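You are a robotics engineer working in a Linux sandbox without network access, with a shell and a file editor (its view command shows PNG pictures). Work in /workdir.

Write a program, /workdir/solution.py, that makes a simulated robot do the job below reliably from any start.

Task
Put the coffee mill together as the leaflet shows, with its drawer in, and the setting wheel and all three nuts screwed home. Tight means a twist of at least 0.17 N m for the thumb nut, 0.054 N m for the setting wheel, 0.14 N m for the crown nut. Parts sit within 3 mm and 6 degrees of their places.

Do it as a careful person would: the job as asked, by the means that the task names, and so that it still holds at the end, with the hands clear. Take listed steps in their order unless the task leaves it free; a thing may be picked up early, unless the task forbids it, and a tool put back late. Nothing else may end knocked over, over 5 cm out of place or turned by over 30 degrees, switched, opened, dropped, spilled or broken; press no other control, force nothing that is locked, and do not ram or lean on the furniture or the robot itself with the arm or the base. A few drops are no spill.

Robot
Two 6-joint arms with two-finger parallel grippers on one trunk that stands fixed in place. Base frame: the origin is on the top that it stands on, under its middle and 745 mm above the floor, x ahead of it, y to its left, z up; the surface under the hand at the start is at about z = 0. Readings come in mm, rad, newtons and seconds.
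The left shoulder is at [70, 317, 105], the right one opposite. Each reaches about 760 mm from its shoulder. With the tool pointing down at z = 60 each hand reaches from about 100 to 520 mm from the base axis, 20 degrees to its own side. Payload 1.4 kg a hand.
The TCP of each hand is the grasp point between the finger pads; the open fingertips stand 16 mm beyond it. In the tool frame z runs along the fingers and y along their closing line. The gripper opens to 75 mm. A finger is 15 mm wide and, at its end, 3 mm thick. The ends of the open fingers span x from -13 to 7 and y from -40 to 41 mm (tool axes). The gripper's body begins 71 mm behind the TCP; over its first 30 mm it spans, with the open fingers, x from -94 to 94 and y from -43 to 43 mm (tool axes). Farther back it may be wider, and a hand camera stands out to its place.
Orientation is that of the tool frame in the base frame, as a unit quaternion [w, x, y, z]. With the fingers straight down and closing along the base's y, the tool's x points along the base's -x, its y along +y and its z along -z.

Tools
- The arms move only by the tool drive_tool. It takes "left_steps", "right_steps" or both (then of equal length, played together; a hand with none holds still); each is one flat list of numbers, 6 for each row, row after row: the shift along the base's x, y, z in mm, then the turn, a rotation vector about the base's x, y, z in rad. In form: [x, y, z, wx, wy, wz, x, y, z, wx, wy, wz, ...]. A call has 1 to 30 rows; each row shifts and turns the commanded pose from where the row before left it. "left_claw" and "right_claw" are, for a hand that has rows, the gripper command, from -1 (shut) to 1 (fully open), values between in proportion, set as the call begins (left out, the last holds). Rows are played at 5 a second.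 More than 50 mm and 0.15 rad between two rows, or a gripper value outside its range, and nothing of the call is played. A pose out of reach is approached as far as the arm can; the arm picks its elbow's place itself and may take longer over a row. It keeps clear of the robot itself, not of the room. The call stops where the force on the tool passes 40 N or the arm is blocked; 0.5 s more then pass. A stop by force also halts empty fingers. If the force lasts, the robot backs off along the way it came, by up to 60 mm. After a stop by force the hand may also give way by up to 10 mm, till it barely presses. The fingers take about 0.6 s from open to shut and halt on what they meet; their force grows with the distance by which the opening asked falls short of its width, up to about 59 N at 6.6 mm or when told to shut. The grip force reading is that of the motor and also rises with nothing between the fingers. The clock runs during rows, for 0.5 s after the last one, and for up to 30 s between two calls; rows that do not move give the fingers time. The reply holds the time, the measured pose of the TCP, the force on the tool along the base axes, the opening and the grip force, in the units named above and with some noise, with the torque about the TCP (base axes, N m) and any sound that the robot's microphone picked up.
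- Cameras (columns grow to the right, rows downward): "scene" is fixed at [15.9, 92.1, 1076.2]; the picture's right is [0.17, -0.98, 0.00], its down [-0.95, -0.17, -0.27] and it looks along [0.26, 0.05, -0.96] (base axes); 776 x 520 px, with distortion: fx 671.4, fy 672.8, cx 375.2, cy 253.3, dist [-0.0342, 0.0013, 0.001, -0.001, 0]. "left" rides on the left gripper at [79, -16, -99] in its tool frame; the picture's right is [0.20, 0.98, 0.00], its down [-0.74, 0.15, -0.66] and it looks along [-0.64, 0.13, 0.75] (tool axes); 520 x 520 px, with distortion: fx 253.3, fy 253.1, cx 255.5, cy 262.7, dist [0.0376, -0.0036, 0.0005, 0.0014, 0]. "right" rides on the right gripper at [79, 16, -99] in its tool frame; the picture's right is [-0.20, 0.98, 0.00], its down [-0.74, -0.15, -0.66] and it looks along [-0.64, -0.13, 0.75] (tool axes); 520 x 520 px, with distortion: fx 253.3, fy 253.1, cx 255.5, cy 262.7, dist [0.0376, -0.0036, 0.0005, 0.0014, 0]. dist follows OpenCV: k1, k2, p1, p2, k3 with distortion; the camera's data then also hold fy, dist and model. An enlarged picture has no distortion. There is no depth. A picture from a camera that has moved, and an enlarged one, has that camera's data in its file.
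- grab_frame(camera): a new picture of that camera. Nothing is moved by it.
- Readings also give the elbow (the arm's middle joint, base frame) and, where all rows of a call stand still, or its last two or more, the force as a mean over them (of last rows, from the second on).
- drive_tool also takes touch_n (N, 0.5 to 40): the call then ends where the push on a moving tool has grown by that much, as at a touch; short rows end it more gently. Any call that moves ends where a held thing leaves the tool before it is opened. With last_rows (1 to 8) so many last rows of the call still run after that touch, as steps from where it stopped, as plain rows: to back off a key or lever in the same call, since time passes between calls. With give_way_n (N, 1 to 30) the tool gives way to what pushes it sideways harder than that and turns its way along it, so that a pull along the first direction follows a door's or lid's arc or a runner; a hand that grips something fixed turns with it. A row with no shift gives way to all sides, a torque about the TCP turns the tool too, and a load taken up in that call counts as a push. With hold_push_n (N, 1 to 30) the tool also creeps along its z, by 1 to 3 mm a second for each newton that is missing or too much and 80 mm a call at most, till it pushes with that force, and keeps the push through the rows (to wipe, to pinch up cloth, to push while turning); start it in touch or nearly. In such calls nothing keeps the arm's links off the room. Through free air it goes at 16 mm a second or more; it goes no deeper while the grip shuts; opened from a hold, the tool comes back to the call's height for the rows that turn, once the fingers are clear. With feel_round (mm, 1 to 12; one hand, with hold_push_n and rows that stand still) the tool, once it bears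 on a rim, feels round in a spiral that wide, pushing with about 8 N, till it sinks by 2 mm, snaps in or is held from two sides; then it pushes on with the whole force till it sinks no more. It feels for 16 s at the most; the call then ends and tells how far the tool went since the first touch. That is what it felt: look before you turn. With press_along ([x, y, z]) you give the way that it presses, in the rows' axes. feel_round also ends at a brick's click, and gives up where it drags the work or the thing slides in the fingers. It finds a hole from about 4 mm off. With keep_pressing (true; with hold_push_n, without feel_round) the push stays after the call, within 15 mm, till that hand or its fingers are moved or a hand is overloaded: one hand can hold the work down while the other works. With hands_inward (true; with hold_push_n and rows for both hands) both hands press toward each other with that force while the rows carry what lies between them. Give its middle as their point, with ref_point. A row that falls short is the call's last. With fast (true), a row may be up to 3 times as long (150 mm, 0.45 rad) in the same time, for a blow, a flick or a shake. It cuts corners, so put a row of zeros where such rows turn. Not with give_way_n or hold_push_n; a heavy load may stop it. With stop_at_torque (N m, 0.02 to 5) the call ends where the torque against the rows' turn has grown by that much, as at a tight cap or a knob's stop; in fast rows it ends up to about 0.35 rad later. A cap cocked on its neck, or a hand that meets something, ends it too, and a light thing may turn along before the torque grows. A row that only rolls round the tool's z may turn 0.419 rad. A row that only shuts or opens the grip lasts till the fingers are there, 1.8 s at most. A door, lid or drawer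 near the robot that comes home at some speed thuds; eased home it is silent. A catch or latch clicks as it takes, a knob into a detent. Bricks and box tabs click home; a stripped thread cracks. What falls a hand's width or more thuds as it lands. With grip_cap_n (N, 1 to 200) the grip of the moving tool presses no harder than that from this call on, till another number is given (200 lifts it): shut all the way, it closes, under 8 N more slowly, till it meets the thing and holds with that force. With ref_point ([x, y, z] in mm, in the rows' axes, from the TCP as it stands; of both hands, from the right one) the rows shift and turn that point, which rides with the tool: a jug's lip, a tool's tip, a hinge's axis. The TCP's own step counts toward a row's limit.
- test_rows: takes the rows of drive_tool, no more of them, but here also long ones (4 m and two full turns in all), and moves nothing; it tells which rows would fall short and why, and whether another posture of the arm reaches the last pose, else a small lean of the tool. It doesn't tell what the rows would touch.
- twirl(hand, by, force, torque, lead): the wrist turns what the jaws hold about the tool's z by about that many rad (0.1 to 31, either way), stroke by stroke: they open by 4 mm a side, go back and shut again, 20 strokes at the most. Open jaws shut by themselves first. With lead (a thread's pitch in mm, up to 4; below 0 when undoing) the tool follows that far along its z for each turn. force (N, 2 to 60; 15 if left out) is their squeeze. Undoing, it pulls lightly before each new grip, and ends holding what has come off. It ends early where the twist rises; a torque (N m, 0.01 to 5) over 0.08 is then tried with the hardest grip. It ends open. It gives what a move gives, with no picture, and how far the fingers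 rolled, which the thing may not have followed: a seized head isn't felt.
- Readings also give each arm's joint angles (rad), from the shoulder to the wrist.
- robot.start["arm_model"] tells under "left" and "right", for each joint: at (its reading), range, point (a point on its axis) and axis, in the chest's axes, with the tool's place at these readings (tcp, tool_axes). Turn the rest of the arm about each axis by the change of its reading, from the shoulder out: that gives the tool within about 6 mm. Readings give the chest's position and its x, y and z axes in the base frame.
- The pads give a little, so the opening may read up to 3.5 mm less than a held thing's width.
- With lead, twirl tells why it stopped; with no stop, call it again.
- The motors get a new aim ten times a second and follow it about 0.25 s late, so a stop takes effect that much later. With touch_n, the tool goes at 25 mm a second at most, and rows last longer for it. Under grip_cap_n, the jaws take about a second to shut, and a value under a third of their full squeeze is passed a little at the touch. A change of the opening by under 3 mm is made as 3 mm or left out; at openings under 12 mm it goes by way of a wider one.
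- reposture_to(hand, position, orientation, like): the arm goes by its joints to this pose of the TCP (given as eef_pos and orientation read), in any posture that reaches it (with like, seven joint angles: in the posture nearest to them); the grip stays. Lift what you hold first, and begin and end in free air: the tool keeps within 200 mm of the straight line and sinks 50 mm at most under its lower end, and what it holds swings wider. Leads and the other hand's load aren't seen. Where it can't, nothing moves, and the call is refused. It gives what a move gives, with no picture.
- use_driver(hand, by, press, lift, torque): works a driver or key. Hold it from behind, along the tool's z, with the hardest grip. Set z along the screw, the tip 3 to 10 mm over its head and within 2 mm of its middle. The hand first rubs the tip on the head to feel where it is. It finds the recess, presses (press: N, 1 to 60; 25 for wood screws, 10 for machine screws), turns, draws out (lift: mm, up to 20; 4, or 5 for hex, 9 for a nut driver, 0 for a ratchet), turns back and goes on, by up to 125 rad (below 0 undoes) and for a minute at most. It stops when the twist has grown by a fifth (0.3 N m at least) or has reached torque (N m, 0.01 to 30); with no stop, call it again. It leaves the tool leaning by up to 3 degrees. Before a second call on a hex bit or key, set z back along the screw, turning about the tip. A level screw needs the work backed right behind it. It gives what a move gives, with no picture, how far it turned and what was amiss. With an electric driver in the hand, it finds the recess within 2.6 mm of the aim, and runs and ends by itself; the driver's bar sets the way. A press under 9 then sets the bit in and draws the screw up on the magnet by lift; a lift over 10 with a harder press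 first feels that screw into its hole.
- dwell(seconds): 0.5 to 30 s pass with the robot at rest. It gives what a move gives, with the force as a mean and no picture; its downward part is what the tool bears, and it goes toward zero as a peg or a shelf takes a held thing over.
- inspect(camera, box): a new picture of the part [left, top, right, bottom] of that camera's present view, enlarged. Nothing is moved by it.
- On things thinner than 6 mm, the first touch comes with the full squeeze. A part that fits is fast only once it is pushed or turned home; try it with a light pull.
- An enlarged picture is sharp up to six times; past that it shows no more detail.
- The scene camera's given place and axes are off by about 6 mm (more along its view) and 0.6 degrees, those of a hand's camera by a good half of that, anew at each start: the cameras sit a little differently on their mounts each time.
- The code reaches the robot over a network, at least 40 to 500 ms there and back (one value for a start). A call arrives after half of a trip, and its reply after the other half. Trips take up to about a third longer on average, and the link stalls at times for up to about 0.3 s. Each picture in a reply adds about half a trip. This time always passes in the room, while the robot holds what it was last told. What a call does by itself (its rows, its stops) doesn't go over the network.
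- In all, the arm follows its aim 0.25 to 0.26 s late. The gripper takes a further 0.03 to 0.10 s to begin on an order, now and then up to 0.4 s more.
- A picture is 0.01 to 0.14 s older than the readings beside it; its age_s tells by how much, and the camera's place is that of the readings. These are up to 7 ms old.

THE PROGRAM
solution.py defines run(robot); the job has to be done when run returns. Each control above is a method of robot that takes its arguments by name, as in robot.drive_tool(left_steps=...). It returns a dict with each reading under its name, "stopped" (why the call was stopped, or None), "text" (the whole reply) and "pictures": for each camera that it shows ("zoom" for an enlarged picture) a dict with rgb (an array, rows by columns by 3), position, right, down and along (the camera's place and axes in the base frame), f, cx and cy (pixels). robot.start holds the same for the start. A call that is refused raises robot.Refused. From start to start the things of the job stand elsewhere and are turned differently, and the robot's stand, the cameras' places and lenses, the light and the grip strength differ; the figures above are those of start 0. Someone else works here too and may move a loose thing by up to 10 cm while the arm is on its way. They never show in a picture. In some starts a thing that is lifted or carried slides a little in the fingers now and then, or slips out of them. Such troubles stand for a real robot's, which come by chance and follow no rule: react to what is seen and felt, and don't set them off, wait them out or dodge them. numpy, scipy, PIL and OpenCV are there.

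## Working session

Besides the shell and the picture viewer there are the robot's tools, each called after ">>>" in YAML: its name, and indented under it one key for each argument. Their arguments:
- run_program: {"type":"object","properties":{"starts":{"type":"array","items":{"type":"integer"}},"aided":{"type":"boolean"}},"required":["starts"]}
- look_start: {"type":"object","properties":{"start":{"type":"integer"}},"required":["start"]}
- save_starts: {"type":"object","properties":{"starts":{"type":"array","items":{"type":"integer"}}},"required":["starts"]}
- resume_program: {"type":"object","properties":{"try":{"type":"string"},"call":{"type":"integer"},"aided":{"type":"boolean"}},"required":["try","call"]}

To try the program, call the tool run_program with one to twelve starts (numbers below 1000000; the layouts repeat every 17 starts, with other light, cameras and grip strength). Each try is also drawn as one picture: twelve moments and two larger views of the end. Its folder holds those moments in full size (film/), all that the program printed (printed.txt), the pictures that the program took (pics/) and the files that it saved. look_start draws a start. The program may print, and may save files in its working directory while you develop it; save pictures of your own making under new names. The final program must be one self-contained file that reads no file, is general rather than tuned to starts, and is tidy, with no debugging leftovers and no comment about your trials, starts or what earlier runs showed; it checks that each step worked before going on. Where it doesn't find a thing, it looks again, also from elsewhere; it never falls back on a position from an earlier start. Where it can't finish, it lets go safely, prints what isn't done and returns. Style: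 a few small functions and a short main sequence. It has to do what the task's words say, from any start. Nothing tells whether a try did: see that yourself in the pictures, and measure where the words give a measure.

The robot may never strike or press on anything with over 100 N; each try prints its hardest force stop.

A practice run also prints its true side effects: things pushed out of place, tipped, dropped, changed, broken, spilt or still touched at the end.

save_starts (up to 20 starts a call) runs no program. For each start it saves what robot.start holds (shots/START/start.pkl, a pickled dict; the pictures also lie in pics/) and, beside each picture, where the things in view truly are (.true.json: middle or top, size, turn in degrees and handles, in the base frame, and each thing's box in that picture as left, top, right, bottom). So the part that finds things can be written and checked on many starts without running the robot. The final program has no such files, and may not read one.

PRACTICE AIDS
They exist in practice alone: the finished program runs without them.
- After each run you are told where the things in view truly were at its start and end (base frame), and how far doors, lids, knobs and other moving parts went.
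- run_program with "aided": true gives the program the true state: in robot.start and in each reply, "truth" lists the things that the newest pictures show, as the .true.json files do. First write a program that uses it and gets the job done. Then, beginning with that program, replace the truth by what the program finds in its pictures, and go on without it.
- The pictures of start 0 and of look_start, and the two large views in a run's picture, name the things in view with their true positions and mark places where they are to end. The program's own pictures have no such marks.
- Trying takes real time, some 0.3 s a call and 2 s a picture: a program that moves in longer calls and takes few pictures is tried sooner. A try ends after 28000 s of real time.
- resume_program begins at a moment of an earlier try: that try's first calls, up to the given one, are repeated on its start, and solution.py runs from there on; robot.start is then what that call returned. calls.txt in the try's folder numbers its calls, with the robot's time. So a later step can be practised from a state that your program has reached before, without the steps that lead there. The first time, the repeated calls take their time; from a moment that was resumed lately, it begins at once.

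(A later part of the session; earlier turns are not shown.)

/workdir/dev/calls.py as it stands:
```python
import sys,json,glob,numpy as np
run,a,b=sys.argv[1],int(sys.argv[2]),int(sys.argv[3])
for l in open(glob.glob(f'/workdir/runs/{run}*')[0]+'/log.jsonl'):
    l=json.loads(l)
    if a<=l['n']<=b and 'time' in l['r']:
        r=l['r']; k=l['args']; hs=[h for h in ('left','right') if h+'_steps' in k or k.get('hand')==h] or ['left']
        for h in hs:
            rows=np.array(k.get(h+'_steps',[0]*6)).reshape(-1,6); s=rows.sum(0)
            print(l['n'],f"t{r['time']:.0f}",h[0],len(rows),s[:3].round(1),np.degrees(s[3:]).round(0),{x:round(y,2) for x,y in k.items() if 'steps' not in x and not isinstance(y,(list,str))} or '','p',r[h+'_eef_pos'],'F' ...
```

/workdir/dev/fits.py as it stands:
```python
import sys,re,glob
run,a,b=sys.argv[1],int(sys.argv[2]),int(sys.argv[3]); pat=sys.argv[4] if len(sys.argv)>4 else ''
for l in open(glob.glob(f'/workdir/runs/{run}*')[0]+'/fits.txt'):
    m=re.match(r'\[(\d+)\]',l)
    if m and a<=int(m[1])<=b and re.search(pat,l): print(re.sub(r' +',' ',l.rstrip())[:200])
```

```bash
cd /workdir && cat src/c_vision.py; cat /tmp/t4.py
```

```text
# ---------------------------------------------------------------- fitting models to pictures

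class View:
    """An undistorted picture, with the pose of its camera."""

    def __init__(self, picture, pose):
        self.rgb, self.pose = picture["rgb"], pose
        self.f, self.centre = picture["f"], np.array([picture["cx"], picture["cy"]])
        self.size = np.array(self.rgb.shape[1::-1])
        self.smooth = cv2.GaussianBlur(np.log(self.rgb.astype(np.float32) + 30), (0, 0), 0.9)
        self.maps = {}

    def pixels(self, points):
        local = apply(inv(self.pose), points)
        return self.f * local[..., :2] / np.maximum(local[..., 2:], 1e-3) + self.centre

    def holds(self, pixels, margin=3):
        return ((pixels > margin) & (pixels < self.size - 1 - margin)).all(-1)

    def on_plane(self, pixels, z):
        rays = np.insert((pixels - self.centre) / self.f, 2, 1, axis=-1) @ self.pose[:3, :3].T
        return self.pose[:3, 3] + rays * (z - self.pose[2, 3]) / rays[..., 2:]

    def hidden(self, points, meshes):
        """Which of the points lie behind a face of the meshes."""
        eye = self.pose[:3, 3]
        rays = (points - eye) * (1 - 0.7 / norm(points - eye))[:, None]
        hidden = np.zeros(len(points), bool)
        pixels = self.pixels(points)
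        for mesh in meshes:
            corners = self.pixels(mesh.points)
            near = np.flatnonzero(~hidden & (pixels >= corners.min(0)).all(1) & (pixels <= corners.max(0)).all(1))
            if not len(near):
                continue
            depth = ((mesh.points[mesh.quads[:, 0]] - eye) * mesh.normals).sum(1)
            quads = mesh.points[mesh.quads[depth < 0]] - eye
            sides = np.cross(quads, np.roll(quads, -1, 1))
            behind = rays[near] @ mesh.normals[depth < 0].T < depth[depth < 0]
            for k in range(4):
                behind &= rays[near] @ sides[:, k].T <= 1e-6
            hidden[near] = behind.any(1)
        return hidden

    def contour(self, mesh, others=(), spacing=5):
        """Points along the visible edges of a mesh, and the edges' directions."""
        eye = self.pose[:3, 3]
        front = ((mesh.points[mesh.quads[:, 0]] - eye) * mesh.normals).sum(1) < 0
        left, right = front[mesh.edges[:, 2]], front[mesh.edges[:, 3]]
        edges = mesh.edges[(left != right) | (mesh.sharp & left)]
        start, run = mesh.points[edges[:, 0]], mesh.points[edges[:, 1]] - mesh.points[edges[:, 0]]
        middle = start + run / 2 - eye
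        lengths = self.f * norm(np.cross(run, middle)) / norm(middle) ** 2 / spacing
        ends = np.cumsum(lengths)
        marks = np.arange(0.5, min(ends[-1], 9000))
        edge = np.searchsorted(ends, marks)
        points = start[edge] + run[edge] * (1 - (ends[edge] - marks) / lengths[edge])[:, None]
        keep = self.holds(self.pixels(points))
        keep[keep] = ~self.hidden(points[keep], [mesh, *others])
        return points[keep], (run[edge] / norm(run[edge])[:, None])[keep]

    def normals(self, points, directions):
        along = self.pixels(points + 0.05 * directions) - self.pixels(points)
        return along[..., ::-1] * [-1, 1] / (norm(along)[..., None] + 1e-12)

    def edges_across(self, pixels, normals, reach):
        """Offsets and strengths (0 to 1) of the clearest edges along each normal."""
        steps = np.arange(-reach - 2, reach + 3)
        lines = pixels[:, None] + steps[:, None] * normals[:, None]
        profile = sum(cv2.remap(self.smooth, (lines + side * normals[:, None, ::-1] * [1, -1]).astype(np.float32),
                                None, cv2.INTER_LINEAR, borderMode=cv2.BORDER_REPLICATE) for side in (-2, 0, 2)) / 3
        slope = norm(profile[:, 2:] - profile[:, :-2])
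        before, here, after = slope[:, :-2], slope[:, 1:-1], slope[:, 2:]
        offsets = steps[2:-2] + 0.5 * (after - before) / np.maximum(2 * here - before - after, 1e-6)
        peaks = np.where((here >= before) & (here > after), here, 0)
        best = np.argsort(-peaks, 1)[:, :4]
        peaks = np.take_along_axis(peaks, best, 1)
        strength = peaks ** 2 / (peaks ** 2 + 0.06 ** 2) * np.sqrt(peaks / (peaks[:, :1] + 1e-9))
        return np.clip(np.take_along_axis(offsets, best, 1), -reach - 1, reach + 1), strength

    def edge_maps(self, blur):
        """For eight directions, how near each pixel is to an edge of that direction, less what clutter would give."""
        if blur not in self.maps:
            image = cv2.GaussianBlur(self.smooth, (0, 0), 0.8)
            dx, dy = (cv2.Sobel(image, cv2.CV_32F, *order) for order in ((1, 0), (0, 1)))
            channel = np.argmax(dx * dx + dy * dy, 2)[..., None]
            dx, dy = (np.take_along_axis(d, channel, 2)[..., 0] for d in (dx, dy))
            edges = cv2.Canny((dx * 1000).astype(np.int16), (dy * 1000).astype(np.int16), 70, 150, L2gradient=True) > 0
            angle = np.degrees(np.arctan2(dy, dx))
            maps = []
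            for k in range(8):
                off = ~(edges & (abs(wrap(angle - 22.5 * k, 180)) < 22))
                near = np.exp(-0.5 * (np.minimum(cv2.distanceTransform(off.astype(np.uint8), cv2.DIST_L2, 3), 99)
                                      / blur) ** 2)
                maps.append(near - 0.7 * cv2.blur(near, (int(10 * blur), int(10 * blur))))
            self.maps[blur] = np.array(maps)
        return self.maps[blur]

    def match(self, points, directions, shifts, blur, mask=None):
        """How well a contour lies on the picture's edges when shifted by each of the shifts, or rows of shifts."""
        normals = self.normals(points, directions)
        bins = np.round(np.degrees(np.arctan2(normals[:, 1], normals[:, 0])) / 22.5).astype(int) % 8
        to_local = self.pose[:3, :3].astype(np.float32)
        local = np.float32((points - self.pose[:3, 3]) @ to_local) + np.float32(shifts @ to_local).reshape(len(shifts), -1, 3)
        pixels = np.rint(self.f * local[..., :2] / np.maximum(local[..., 2:], 1) + self.centre).astype(int)
        u, v = np.moveaxis(np.clip(pixels, 0, self.size - 1), -1, 0)
        return (self.edge_maps(blur)[bins, v, u] * self.holds(pixels) * (1 if mask is None else mask[v, u])).sum(1)

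    def score(self, mesh, others=()):
        """How well a mesh's contour lies on the picture's edges."""
        points, directions = self.contour(mesh, others, 9)
        return self.match(points, directions, np.zeros((1, 3)), 3)[0] / np.sqrt(len(points) + 1)

    def covered(self, *meshes):
        """Which pixels the meshes cover."""
        mask = np.zeros(self.rgb.shape[:2], np.uint8)
        for mesh in meshes:
            ahead = (apply(inv(self.pose), mesh.points)[mesh.quads, 2] > 5).all(1)
            for quad in np.int32(self.pixels(mesh.points)[mesh.quads[ahead]]):
                cv2.fillConvexPoly(mask, quad, 1)
        return mask > 0

    def tints(self):
        """For each pixel, the logarithms of red over green, of blue over green and of the brightness."""
        mixes = np.float32([[1, 0, 1 / 3], [-1, -1, 1 / 3], [0, 1, 1 / 3]])
        return np.log(cv2.blur(self.rgb, (3, 3)) + np.float32(8)) @ mixes

    def tint_of(self, mesh, others):
        tints = self.tints()[self.covered(mesh) & ~self.covered(*others)]
        return np.median(tints, 0) if len(tints) else np.zeros(3)


def likeness(tints, tint):
    return np.exp(-0.5 * norm((tints - tint) / [0.2, 0.25, 0.55]) ** 2)


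def edge_terms(view, mesh, others, reach):
    """Contour points, how their pixel offsets depend on their shifts, and the edges near them."""
    points, directions = view.contour(mesh, others)
    if not len(points):
        return points, points, np.zeros((0, 4)), np.zeros((0, 4))
    pixels, normals = view.pixels(points), view.normals(points, directions)
    depth = apply(inv(view.pose), points)[:, 2:]
    pull = np.c_[normals * view.f, -(normals * (pixels - view.centre)).sum(1)] / depth @ view.pose[:3, :3].T
    return points, pull, *view.edges_across(pixels, normals, reach)


def settle_edges(slopes, offsets, strengths, stiffness, rest, widths):
    """The step that brings the contour points onto edges, held by a spring toward the step `rest`."""
    step = np.zeros(slopes.shape[1])
    for width in widths:
        misses = offsets - (slopes @ step)[:, None]
        weights = strengths * np.exp(-0.5 * (misses / width) ** 2)
        weights /= (weights.sum(1, keepdims=True) + 0.15) * 8 * width ** 2
        firmness = slopes.T @ (slopes * weights.sum(1)[:, None]) + stiffness
        step = np.linalg.solve(firmness, slopes.T @ (weights * offsets).sum(1) + stiffness @ rest)
    support = (strengths * (abs(offsets - (slopes @ step)[:, None]) < 1.6)).max(1)
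    return step, support, firmness


class Guess:
    """A mesh at a pose that may be off by `slack` along and about the axes (mm, degrees).

    A fit refines the pose and sets `support`, the share of the visible contour that lies on edges, `seen`, the number
    of contour points, and `firmness`, the inverse of the pose's covariance.
    """

    def __init__(self, mesh, pose, slack, axes=np.eye(3)):
        self.mesh, self.pose, self.first = mesh, pose, pose
        turned = np.kron(np.eye(2), axes)
        self.stiffness = turned @ np.diag(1 / np.r_[slack[:3], np.radians(slack[3:])] ** 2) @ turned.T
        self.support, self.seen, self.firmness = 0.0, 0, self.stiffness


def fit(views, guesses, others=(), reaches=(12, 5, 3)):
    """Fits meshes to the edges in pictures, and returns the first. Further views move a little to agree with the first."""
    eyes = [Guess(None, view.pose, [1e-3] * 6 if view is views[0] else [2, 2, 2, 0.3, 0.3, 0.3]) for view in views]
    unknowns = guesses + eyes
    for reach in reaches:
        placed, terms = [guess.mesh.moved(guess.pose) for guess in guesses], []
        for eye, view in enumerate(views, len(guesses)):
            for index, mesh in enumerate(placed):
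                points, pull, *edges = edge_terms(view, mesh, [*others, *placed[:index], *placed[index + 1:]], reach)
                slopes = np.zeros((len(points), len(unknowns), 6))
                for column, sign in ((index, 1), (eye, -1)):
                    slopes[:, column] = sign * np.c_[pull, np.cross(points - unknowns[column].pose[:3, 3], pull)]
                terms.append((np.full(len(points), index), slopes.reshape(len(points), 6 * len(unknowns)), *edges))
        owners, *terms = map(np.concatenate, zip(*terms))
        step, support, firmness = settle_edges(
            *terms, block_diag(*[guess.stiffness for guess in unknowns]),
            np.concatenate([gap(guess.pose, guess.first) for guess in unknowns]),
            np.geomspace(reach / 2, max(reach / 6, 0.8), 8))
        for index, guess in enumerate(unknowns):
            own = slice(6 * index, 6 * index + 6)
            guess.pose, guess.firmness, guess.seen = nudge(guess.pose, step[own]), firmness[own, own], sum(owners == index)
            guess.support = support[owners == index].sum() / max(guess.seen, 15)
        for view, eye in zip(views, eyes):
            view.pose = eye.pose
    return guesses[0]


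def best_of(guesses):
    return max(guesses, key=lambda guess: guess.support)


def slide(view, mesh, pose, reach, others=(), axes=None, yaws=(0,)):
    """Shifts a mesh by up to `reach`, across the view or along two axes, and turns it, to where its contour fits best."""
    pixel = norm(pose[:3, 3] - view.pose[:3, 3]) / view.f
    stride = max(2, reach / pixel / 40)
    steps = np.arange(-reach, reach, stride * pixel)
    shifts = np.stack(np.meshgrid(steps, steps), -1).reshape(-1, 2) @ (view.pose if axes is None else axes)[:3, :2].T
    best = (0, pose)
    for yaw in yaws:
        points, directions = view.contour(mesh.moved(pose @ at(yaw=yaw)), others, spacing=9)
        if len(points) >= 8:
            scores = view.match(points, directions, shifts, 3 if stride < 4 else 5) / np.sqrt(len(points))
            best = max(best, (scores.max(), at(*shifts[scores.argmax()]) @ pose @ at(yaw=yaw)), key=lambda pair: pair[0])
    return best[1]


def search(view, mesh, tint, rest, symmetry, others):
    """Where on the table a mesh may be, as (score, pose); rest is how it lies there, but for its place and turn."""
    eye, side = view.pose[:3, 3], view.pose[2, 3] / 4
    coloured = cv2.dilate(likeness(view.tints(), tint) * ~view.covered(*others), np.ones((9, 9)))
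    cells = np.mgrid[slice(*TABLE[0], side), slice(*TABLE[1], side), 0:1].reshape(3, -1).T
    found = []
    for cell in cells[view.holds(view.pixels(cells), -20) & (norm(cells - eye) < 2.2 * eye[2])]:
        pixel = norm(cell - eye) / view.f
        size = norm(np.ptp(mesh.points, axis=0)) / pixel
        blur = int(np.clip(size / 30, 2, 5))
        steps = np.arange(-side / 2, side / 2 + blur * pixel, blur * pixel)
        shifts = np.stack(np.meshgrid(steps, steps, [0]), -1).reshape(-1, 3)
        best = (0, None)
        for yaw in np.arange(0, symmetry, np.clip(280 * blur / size, 4, 15)) if symmetry > ROUND else [0]:
            pose = at(*cell, yaw) @ rest
            points, directions = view.contour(mesh.moved(pose), spacing=np.clip(size / 12, 3, 12))
            if len(points) > 15:
                scores = view.match(points, directions, shifts, blur, coloured) / (len(points) + 15)
                best = max(best, (scores.max(), at(*shifts[scores.argmax()]) @ pose), key=lambda pair: pair[0])
        if best[0] > 0.1:
            found.append(best)
    return found


def swivel(view, mesh, pose, others=()):
    """Turns a mesh about the camera, by up to 9 degrees about each of its axes, to where its contour fits best."""
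    eye, best = view.pose[:3, 3], (0, np.zeros(3))
    points, directions = view.contour(mesh.moved(pose), others, spacing=9)
    for twist in np.arange(-9, 9.1, 1.5):
        turns = np.radians(np.insert(np.mgrid[-9:9.1:0.5, -9:9.1:0.5].reshape(2, -1).T, 2, twist, 1)) @ view.pose[:3, :3].T
        scores = view.match(points, directions, np.cross(turns[:, None], points - eye), 5) * (1 - 5 * norm(turns) ** 2)
        best = max(best, (scores.max(), turns[scores.argmax()]), key=lambda pair: pair[0])
    return at(*eye) @ turn(best[1]) @ at(*-eye) @ pose
import sys,time; sys.path.insert(0,'/workdir/dev')
from off import *
rng=np.random.default_rng(int(sys.argv[2]))
PREV={'burr ring':'burr_seat','spindle':'burr_ring','hopper':'spindle','first pillar':'hopper','first thumb nut':'bridge','thrust washer':'second_thumb_nut','setting wheel':'thrust_washer','crank':'setting_wheel','crown nut':'crank'}
def lean(T): return round(np.degrees(np.arcsin(T[:3,2]@at(yaw=heading_of(T))[:3,0])))
for name,tag in PREV.items():
    w,n=state(f'051_start{sys.argv[1]}',tag); p=next(p for p in w.parts if p.name==name); first=p.pose
    b=min(w.boards,key=lambda b:norm(b.pose[:2,3]-first[:2,3])); first=at(*first[:3,3],yaw_of(b.pose)) if p.symmetry==ROUND else first
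    log=[]
    def take(arm,part,hold,grip): w.hold=hold; w.a=arm; log.append(f'{arm.side[0]} take[l{lean(part.pose@hold)} s{arm.spin(part.pose@hold):.0f} r{arm.distance(part.pose@hold):.0f}]')
    def set_down(spot): log.append(f'put[({spot[0,3]:.0f},{spot[1,3]:.0f},{spot[2,3]:.0f}) t{tilt_of(spot):.0f} l{lean(spot@w.hold)} s{w.a.spin(spot@w.hold):.0f}]')
    w.take,w.set_down=take,set_down
    for rest in [None]+p.rests[1:]*2:
        if rest is None: p.pose=first
        else:
            R=w.relief(5,p)
            while True:
                T=at(*(first[:2,3]*.6+w.box.pose[:2,3]*.4+rng.uniform(-110,110,2)),0,rng.uniform(0,360))@rest; u=R.under(apply(T,p.mesh.points))
                if u.max()<12 and u.max()==u.min(): break
            p.pose=at(z=u.max())@T
        log.clear(); t=time.time(); s=show(p.pose)
        try: pl=w.fetch(p); T=w.box.pose@pl@w.hold; log.append(f'mill[l{lean(T)} s{w.a.spin(T):.0f}]')
        except Trouble as e: log.append('FAIL '+str(e))
        print(name[-6:],s,*log,f'{time.time()-t:.0f}s',flush=True)
```

```bash
cd /workdir && python3 dev/fits.py 053_start151 7994 8301 seen | cut -c1-130 | head -75; python3 dev/calls.py 053_start151 8010 8050 | cut -c1-170
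```

```text
[8001] seen (-1.68,4.62,183.9) yaw 179.3 tilt 2.7 [ 0.34 1.08 69. ] [([-1.3, 2.8, 184.0], -180.0, 1)]
[8011] seen (0.27,0.76,168.8) yaw 179.9 tilt 1.5 [ 0.3 0.71 69. ] [([0.2, -0.9, 169.0], -179.0, 2)]
[8015] seen (0.13,0.64,166.1) yaw 179.9 tilt 0.3 [ 0.14 0.64 69. ] [([0.2, -0.9, 166.0], -179.0, 0)]
[8018] seen (-0.36,1.11,157.3) yaw 179.9 tilt 0.1 [-0.12 0.92 69. ] [([0.2, -0.9, 157.0], -179.0, 0)]
[8021] seen (0.97,1.92,145.8) yaw 179.2 tilt 0.4 [ 0.44 1.16 69. ] [([0.7, 0.4, 146.0], -179.0, 0)]
[8024] seen (0.32,1.89,142.8) yaw 179.7 tilt 1.0 [ 0.27 1.02 69. ] [([0.7, 0.4, 143.0], -179.0, 1)]
[8028] seen (0.31,1.72,137.3) yaw 180.0 tilt 0.6 [ 0.34 1.17 69. ] [([0.7, 0.4, 137.0], -178.0, 1)]
[8031] seen (0.28,1.24,136.7) yaw 179.9 tilt 0.5 [ 0.24 1.12 69. ] [([0.7, 0.4, 137.0], -178.0, 1)]
[8036] seen (-0.13,0.44,142.9) yaw 180.0 tilt 0.5 [-0.33 1.24 69. ] [([0.2, -0.9, 143.0], -178.0, 1)]
[8040] seen (-0.90,2.39,140.5) yaw 179.8 tilt 0.9 [ 0.33 1.46 69. ] [([0.3, 1.3, 141.0], -179.0, 1)]
[8043] seen (1.39,1.99,138.5) yaw 179.6 tilt 0.3 [ 0.4 1.31 69. ] [([1.6, 0.8, 139.0], -178.0, 1)]
[8048] seen (-0.60,-1.40,142.9) yaw -179.6 tilt 0.5 [-0.36 0.65 69. ] [([-0.0, -3.1, 143.0], -178.0, 1)]
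[8053] seen (0.14,-0.71,142.7) yaw -179.8 tilt 0.7 [-0.17 1.12 69. ] [([0.5, -1.8, 143.0], -178.0, 1)]
[8057] seen (-1.41,1.56,143.0) yaw 179.7 tilt 0.7 [-0.18 1.06 69. ] [([-1.5, 0.6, 143.0], -178.0, 1)]
[8061] seen (-0.64,0.40,143.1) yaw -180.0 tilt 0.3 [-0.74 1.31 69. ] [([-0.8, -1.3, 143.0], -178.0, 1)]
[8065] seen (-1.79,0.21,137.7) yaw 179.9 tilt 0.3 [-0.98 0.8 69. ] [([-1.7, -1.6, 138.0], -178.0, 0)]
[8070] seen (-0.44,-0.68,143.0) yaw -180.0 tilt 0.4 [-0.85 1.24 69. ] [([-0.4, -2.2, 143.0], -178.0, 1)]
[8075] seen (0.19,0.74,143.0) yaw 179.9 tilt 0.4 [-1.02 1.1 69. ] [([0.2, -0.9, 143.0], -178.0, 1)]
[8079] seen (-0.44,2.99,142.7) yaw 179.8 tilt 0.8 [-0.27 1.48 69. ] [([-0.0, 2.3, 143.0], -178.0, 1)]
[8082] seen (1.90,3.30,138.7) yaw 179.8 tilt 0.5 [-0. 1.5 69. ] [([2.2, 2.1, 139.0], -178.0, 0)]
[8085] seen (0.18,2.14,138.3) yaw -179.9 tilt 0.6 [-0.13 1.49 69. ] [([0.3, 1.3, 138.0], -178.0, 0)]
[8090] seen (-1.15,-0.80,142.8) yaw -179.9 tilt 0.6 [-0.24 1.24 69. ] [([-1.3, -2.6, 143.0], -178.0, 1)]
[8094] seen (-0.63,-0.49,142.9) yaw 180.0 tilt 0.6 [-0.21 1.42 69. ] [([-0.4, -2.2, 143.0], -178.0, 1)]
[8098] seen (-2.44,1.75,143.0) yaw 179.4 tilt 0.2 [-0.35 1.19 69. ] [([-2.4, 0.2, 143.0], -178.0, 1)]
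[8102] seen (-2.67,0.87,143.0) yaw 179.7 tilt 0.6 [-0.47 0.62 69. ] [([-2.1, -0.7, 143.0], -178.0, 1)]
[8106] seen (-2.49,-6.90,138.0) yaw -179.3 tilt 0.4 [-0.47 0.62 69. ] [([-2.2, -8.3, 138.0], -178.0, 0)]
[8111] seen (-0.93,0.50,143.0) yaw 179.6 tilt 0.0 [-1.42 0.48 69. ] [([-0.8, -1.3, 143.0], -179.0, 1)]
[8116] seen (-2.17,0.58,138.3) yaw 179.8 tilt 0.6 [-1.33 0.68 69. ] [([-2.1, -0.7, 138.0], -178.0, 1)]
[8121] seen (-0.62,-0.70,142.9) yaw -180.0 tilt 0.5 [-0.65 0.88 69. ] [([-0.4, -2.2, 143.0], -178.0, 1)]
[8126] seen (-1.48,-0.16,142.9) yaw -179.7 tilt 0.4 [-0.43 0.8 69. ] [([-1.7, -1.6, 143.0], -178.0, 1)]
[8130] seen (-0.66,3.45,143.2) yaw -179.9 tilt 0.6 [-0.71 1.32 69. ] [([-1.0, 1.9, 143.0], -178.0, 0)]
[8133] seen (1.21,4.34,138.8) yaw -179.9 tilt 0.4 [-0.71 1.32 69. ] [([0.9, 2.6, 139.0], -178.0, 1)]
[8136] seen (0.78,3.41,138.8) yaw -179.7 tilt 0.3 [-0.59 1.38 69. ] [([1.3, 1.7, 139.0], -178.0, 0)]
[8141] seen (-0.67,-0.72,142.8) yaw -180.0 tilt 0.4 [-0.34 1.21 69. ] [([-0.4, -2.2, 143.0], -178.0, 1)]
[8145] seen (0.19,0.06,143.2) yaw 179.8 tilt 0.6 [-0.38 0.79 69. ] [([0.2, -0.9, 143.0], -178.0, 1)]
[8149] seen (-2.33,3.50,137.9) yaw 179.8 tilt 0.1 [-0.88 1.22 69. ] [([-2.3, 2.4, 138.0], -178.0, 1)]
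[8154] seen (0.05,-1.41,142.9) yaw -180.0 tilt 0.3 [-0.59 0.6 69. ] [([-0.0, -3.1, 143.0], -178.0, 1)]
[8159] seen (-1.20,-0.50,142.8) yaw 180.0 tilt 0.5 [-0.63 0.84 69. ] [([-1.7, -1.6, 143.0], -178.0, 0)]
[8163] seen (0.39,2.51,142.8) yaw 179.8 tilt 0.8 [-0.4 0.91 69. ] [([0.3, 1.3, 143.0], -178.0, 0)]
[8167] seen (-1.96,4.75,138.0) yaw 179.5 tilt 0.7 [-0.4 0.91 69. ] [([-1.7, 3.8, 138.0], -179.0, 0)]
[8172] seen (-0.69,-0.88,142.8) yaw -179.1 tilt 0.5 [-0.29 1.08 69. ] [([-0.4, -2.2, 143.0], -178.0, 1)]
[8177] seen (-0.22,-0.16,142.8) yaw -178.8 tilt 0.2 [-0.21 1.27 69. ] [([-0.8, -1.3, 143.0], -178.0, 1)]
[8181] seen (1.75,3.36,138.3) yaw -178.3 tilt 0.4 [-0.63 1.36 69. ] [([1.3, 1.7, 138.0], -179.0, 1)]
[8186] seen (0.76,-0.92,142.9) yaw -179.7 tilt 0.1 [-0.25 1.11 69. ] [([0.5, -1.8, 143.0], -180.0, 0)]
[8191] seen (0.53,0.16,142.9) yaw -179.5 tilt 0.4 [-0.23 1.3 69. ] [([0.2, -0.9, 143.0], -180.0, 0)]
[8195] seen (0.07,3.09,142.9) yaw -180.0 tilt 1.3 [-0.39 1.15 69. ] [([-0.0, 2.3, 143.0], 179.0, 1)]
[8199] seen (-0.54,5.57,138.1) yaw 179.9 tilt 0.7 [-0.39 1.15 69. ] [([-0.8, 4.1, 138.0], 179.0, 0)]
[8204] seen (-0.24,-0.68,142.9) yaw -179.8 tilt 0.5 [-0.14 1.28 69. ] [([-0.4, -2.2, 143.0], 179.0, 1)]
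[8209] seen (-0.69,0.40,142.9) yaw 179.9 tilt 0.5 [-0.12 1.5 69. ] [([-0.8, -1.3, 143.0], 179.0, 1)]
[8213] seen (-1.02,2.60,143.0) yaw 179.7 tilt 1.2 [-0.03 1.21 69. ] [([-1.0, 1.9, 143.0], 179.0, 1)]
[8217] seen (-1.36,1.95,143.0) yaw 180.0 tilt 0.8 [-0.86 1.23 69. ] [([-0.6, 1.0, 143.0], 179.0, 0)]
[8221] seen (-2.37,1.57,143.0) yaw 179.9 tilt 1.0 [-0.29 1.11 69. ] [([-2.4, 0.2, 143.0], 179.0, 1)]
[8225] seen (-2.25,-1.00,143.0) yaw 179.9 tilt 0.7 [-0. 1.17 69. ] [([-2.6, -2.0, 143.0], 179.0, 1)]
[8230] seen (0.29,0.78,142.9) yaw -180.0 tilt 0.6 [-0.78 1.17 69. ] [([0.2, -0.9, 143.0], 179.0, 0)]
[8233] seen (-0.38,1.51,138.7) yaw 179.7 tilt 0.6 [-0.26 0.98 69. ] [([-0.2, 0.0, 139.0], 179.0, 0)]
[8236] seen (-0.57,1.18,137.5) yaw 180.0 tilt 0.6 [-0.25 0.97 69. ] [([-0.2, 0.0, 138.0], 179.0, 0)]
[8241] seen (0.25,-0.67,142.9) yaw -179.7 tilt 0.6 [-0.19 1.07 69. ] [([0.5, -1.8, 143.0], -180.0, 0)]
[8246] seen (-1.80,-0.08,143.0) yaw 179.9 tilt 0.5 [-0.24 1.05 69. ] [([-1.7, -1.6, 143.0], 179.0, 0)]
[8250] seen (-1.01,2.75,142.9) yaw 179.7 tilt 1.2 [-0.3 0.96 69. ] [([-1.0, 1.9, 143.0], 179.0, 1)]
[8254] seen (-1.44,2.99,142.9) yaw 179.8 tilt 0.8 [-0.19 0.98 69. ] [([-1.9, 1.5, 143.0], 179.0, 0)]
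[8258] seen (-1.04,2.83,142.9) yaw 179.5 tilt 0.7 [-0.25 0.96 69. ] [([-1.0, 1.9, 143.0], 179.0, 0)]
[8262] seen (-1.91,0.07,143.0) yaw 179.6 tilt 0.4 [-0.14 1. 69. ] [([-2.1, -0.7, 143.0], 179.0, 0)]
[8267] seen (0.66,1.25,135.5) yaw -180.0 tilt 0.9 [ 0.35 1. 69. ] [([0.7, 0.4, 136.0], 179.0, 1)]
[8270] seen (-0.03,1.12,127.3) yaw -179.9 tilt 0.9 [-0.09 0.89 69. ] [([-0.2, 0.0, 127.0], -180.0, 1)]
[8273] seen (-0.81,1.17,122.6) yaw -179.8 tilt 0.8 [-0.11 0.85 69. ] [([-1.1, -0.3, 123.0], -180.0, 1)]
[8278] seen (-0.28,0.98,122.3) yaw 179.9 tilt 0.1 [-0.14 0.92 69. ] [([-0.2, 0.0, 122.0], 179.0, 1)]
[8283] seen (-0.11,0.45,121.8) yaw 180.0 tilt 0.8 [-0.02 0.95 69. ] [([-0.2, 0.0, 122.0], -180.0, 1)]
[8287] seen (0.45,0.77,122.2) yaw 179.6 tilt 1.3 [ 0.1 0.99 69. ] [([-0.2, 0.0, 122.0], 179.0, 1)]
[8290] seen (0.49,0.67,122.3) yaw 179.5 tilt 1.1 [ 0.1 0.98 69. ] [([-0.2, 0.0, 122.0], 179.0, 1)]
[8294] seen (-0.79,0.71,123.0) yaw 179.4 tilt 0.4 [ 0.01 1. 69. ] [([-1.1, -0.3, 123.0], 179.0, 1)]
[8297] seen (0.05,0.59,118.2) yaw 179.5 tilt 0.5 [-0.01 0.94 69. ] [([-0.2, 0.0, 118.0], 179.0, 1)]
8012 t9221 r 3 [ 0.1 -0.  -1.9] [1. 1. 0.]  p [202.1, 64.0, 180.6] F [0.3, 2.5, 1.4] T [-0.07, -0.02, 0.0] w 19.6 50.9 
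8013 t9222 r 3 [-0.6 -1.2  0.5] [0. 0. 0.]  p [200.8, 62.3, 180.4] F [-0.4, 1.4, -0.5] T [-0.04, -0.03, -0.04] w 19.6 50.8 
8016 t9224 r 1 [-0.   0.2 -9.1] [0. 0. 0.]  p [201.1, 62.4, 172.5] F [1.7, 4.3, 1.5] T [-0.06, 0.02, -0.02] w 19.6 50.8 
8019 t9226 r 2 [ -0.2   0.2 -10.5] [0. 0. 0.]  p [201.7, 61.1, 160.4] F [0.6, 2.8, 0.8] T [-0.02, 0.01, -0.08] w 19.6 51.0 
8022 t9227 r 1 [-0.4  0.6 -9.1] [ 0. -0.  0.]  p [201.4, 61.9, 157.3] F [2.1, 3.6, 2.4] T [-0.03, -0.01, -0.02] w 19.6 51.5 
8025 t9230 r 7 [-0.5  0.3  0.1] [-1. -0.  0.]  p [199.9, 62.6, 157.1] F [0.9, 4.8, 2.5] T [-0.04, -0.02, 0.02] w 19.6 51.5 
8026 t9232 r 7 [ 0.4 -0.1  0.1] [-0. -0. -0.]  p [201.8, 62.2, 151.9] F [-0.7, 0.9, 0.8] T [-0.02, -0.02, -0.04] w 19.6 51.1 
8029 t9233 r 1 [-0.8  0.5 -4.9] [ 0. -0.  0.]  p [201.4, 62.1, 151.1] F [1.5, 3.6, 2.0] T [0.02, 0.01, -0.03] w 19.6 51.0 
8032 t9236 r 7 [-0.6  0.4  0.1] [-0. -0.  0.]  p [199.7, 63.5, 156.9] F [1.1, 3.7, 4.1] T [-0.02, -0.02, 0.02] w 19.6 51.1 
8033 t9238 r 7 [ 0.4 -0.5  0.1] [-0.  0. -0.]  p [200.9, 63.4, 156.7] F [-0.3, 2.2, 3.2] T [-0.04, -0.03, 0.0] w 19.6 51.0 
8034 t9240 r 7 [-0.3 -0.4  0.1] [-0.  0. -0.]  p [200.6, 63.0, 156.8] F [0.3, 3.2, 3.7] T [-0.05, -0.04, -0.01] w 19.6 50.9 
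8037 t9243 r 8 [-0. -0. -0.] [ 0. -0.  0.]  p [199.5, 61.5, 156.5] F [-1.0, -3.0, -0.3] T [0.08, -0.02, -0.02] w 19.6 50.9 
8038 t9245 r 8 [-0. -0. -0.] [ 0. -0. -0.]  p [200.5, 62.5, 155.7] F [-1.4, -2.5, -1.1] T [0.02, 0.03, 0.03] w 19.6 51.1 
8041 t9246 r 1 [-1.2  0.   0.1] [-0.  0.  0.]  p [200.0, 61.6, 152.5] F [-0.6, -5.0, -3.5] T [0.0, 0.02, 0.04] w 19.6 50.9 
8044 t9249 r 7 [-0.8  1.1  0. ] [ 0. -0.  0.]  p [198.7, 63.5, 156.7] F [1.1, 1.3, 4.9] T [0.0, -0.02, 0.01] w 19.6 50.7 
8045 t9251 r 7 [-0.  -0.1 -0. ] [0. 0. 0.]  p [198.5, 63.0, 156.7] F [1.0, 3.5, 4.6] T [-0.03, -0.02, -0.04] w 19.6 51.5 
8046 t9253 r 7 [ 0.1  0.2 -0. ] [ 0.  0. -0.]  p [197.6, 64.3, 157.1] F [1.6, 2.1, 4.1] T [-0.04, 0.0, 0.04] w 19.6 51.0 
8049 t9255 r 7 [ 1.1 -0.6 -0.1] [ 0.  0. -0.]  p [200.5, 63.7, 156.6] F [0.4, 3.0, 3.1] T [-0.07, -0.04, -0.03] w 19.6 51.1 
8050 t9257 r 7 [-0.7 -0.2  0.1] [-0. -0. -0.]  p [199.0, 63.5, 156.6] F [2.5, 2.0, 4.4] T [-0.01, 0.03, -0.03] w 19.6 51.0 
```

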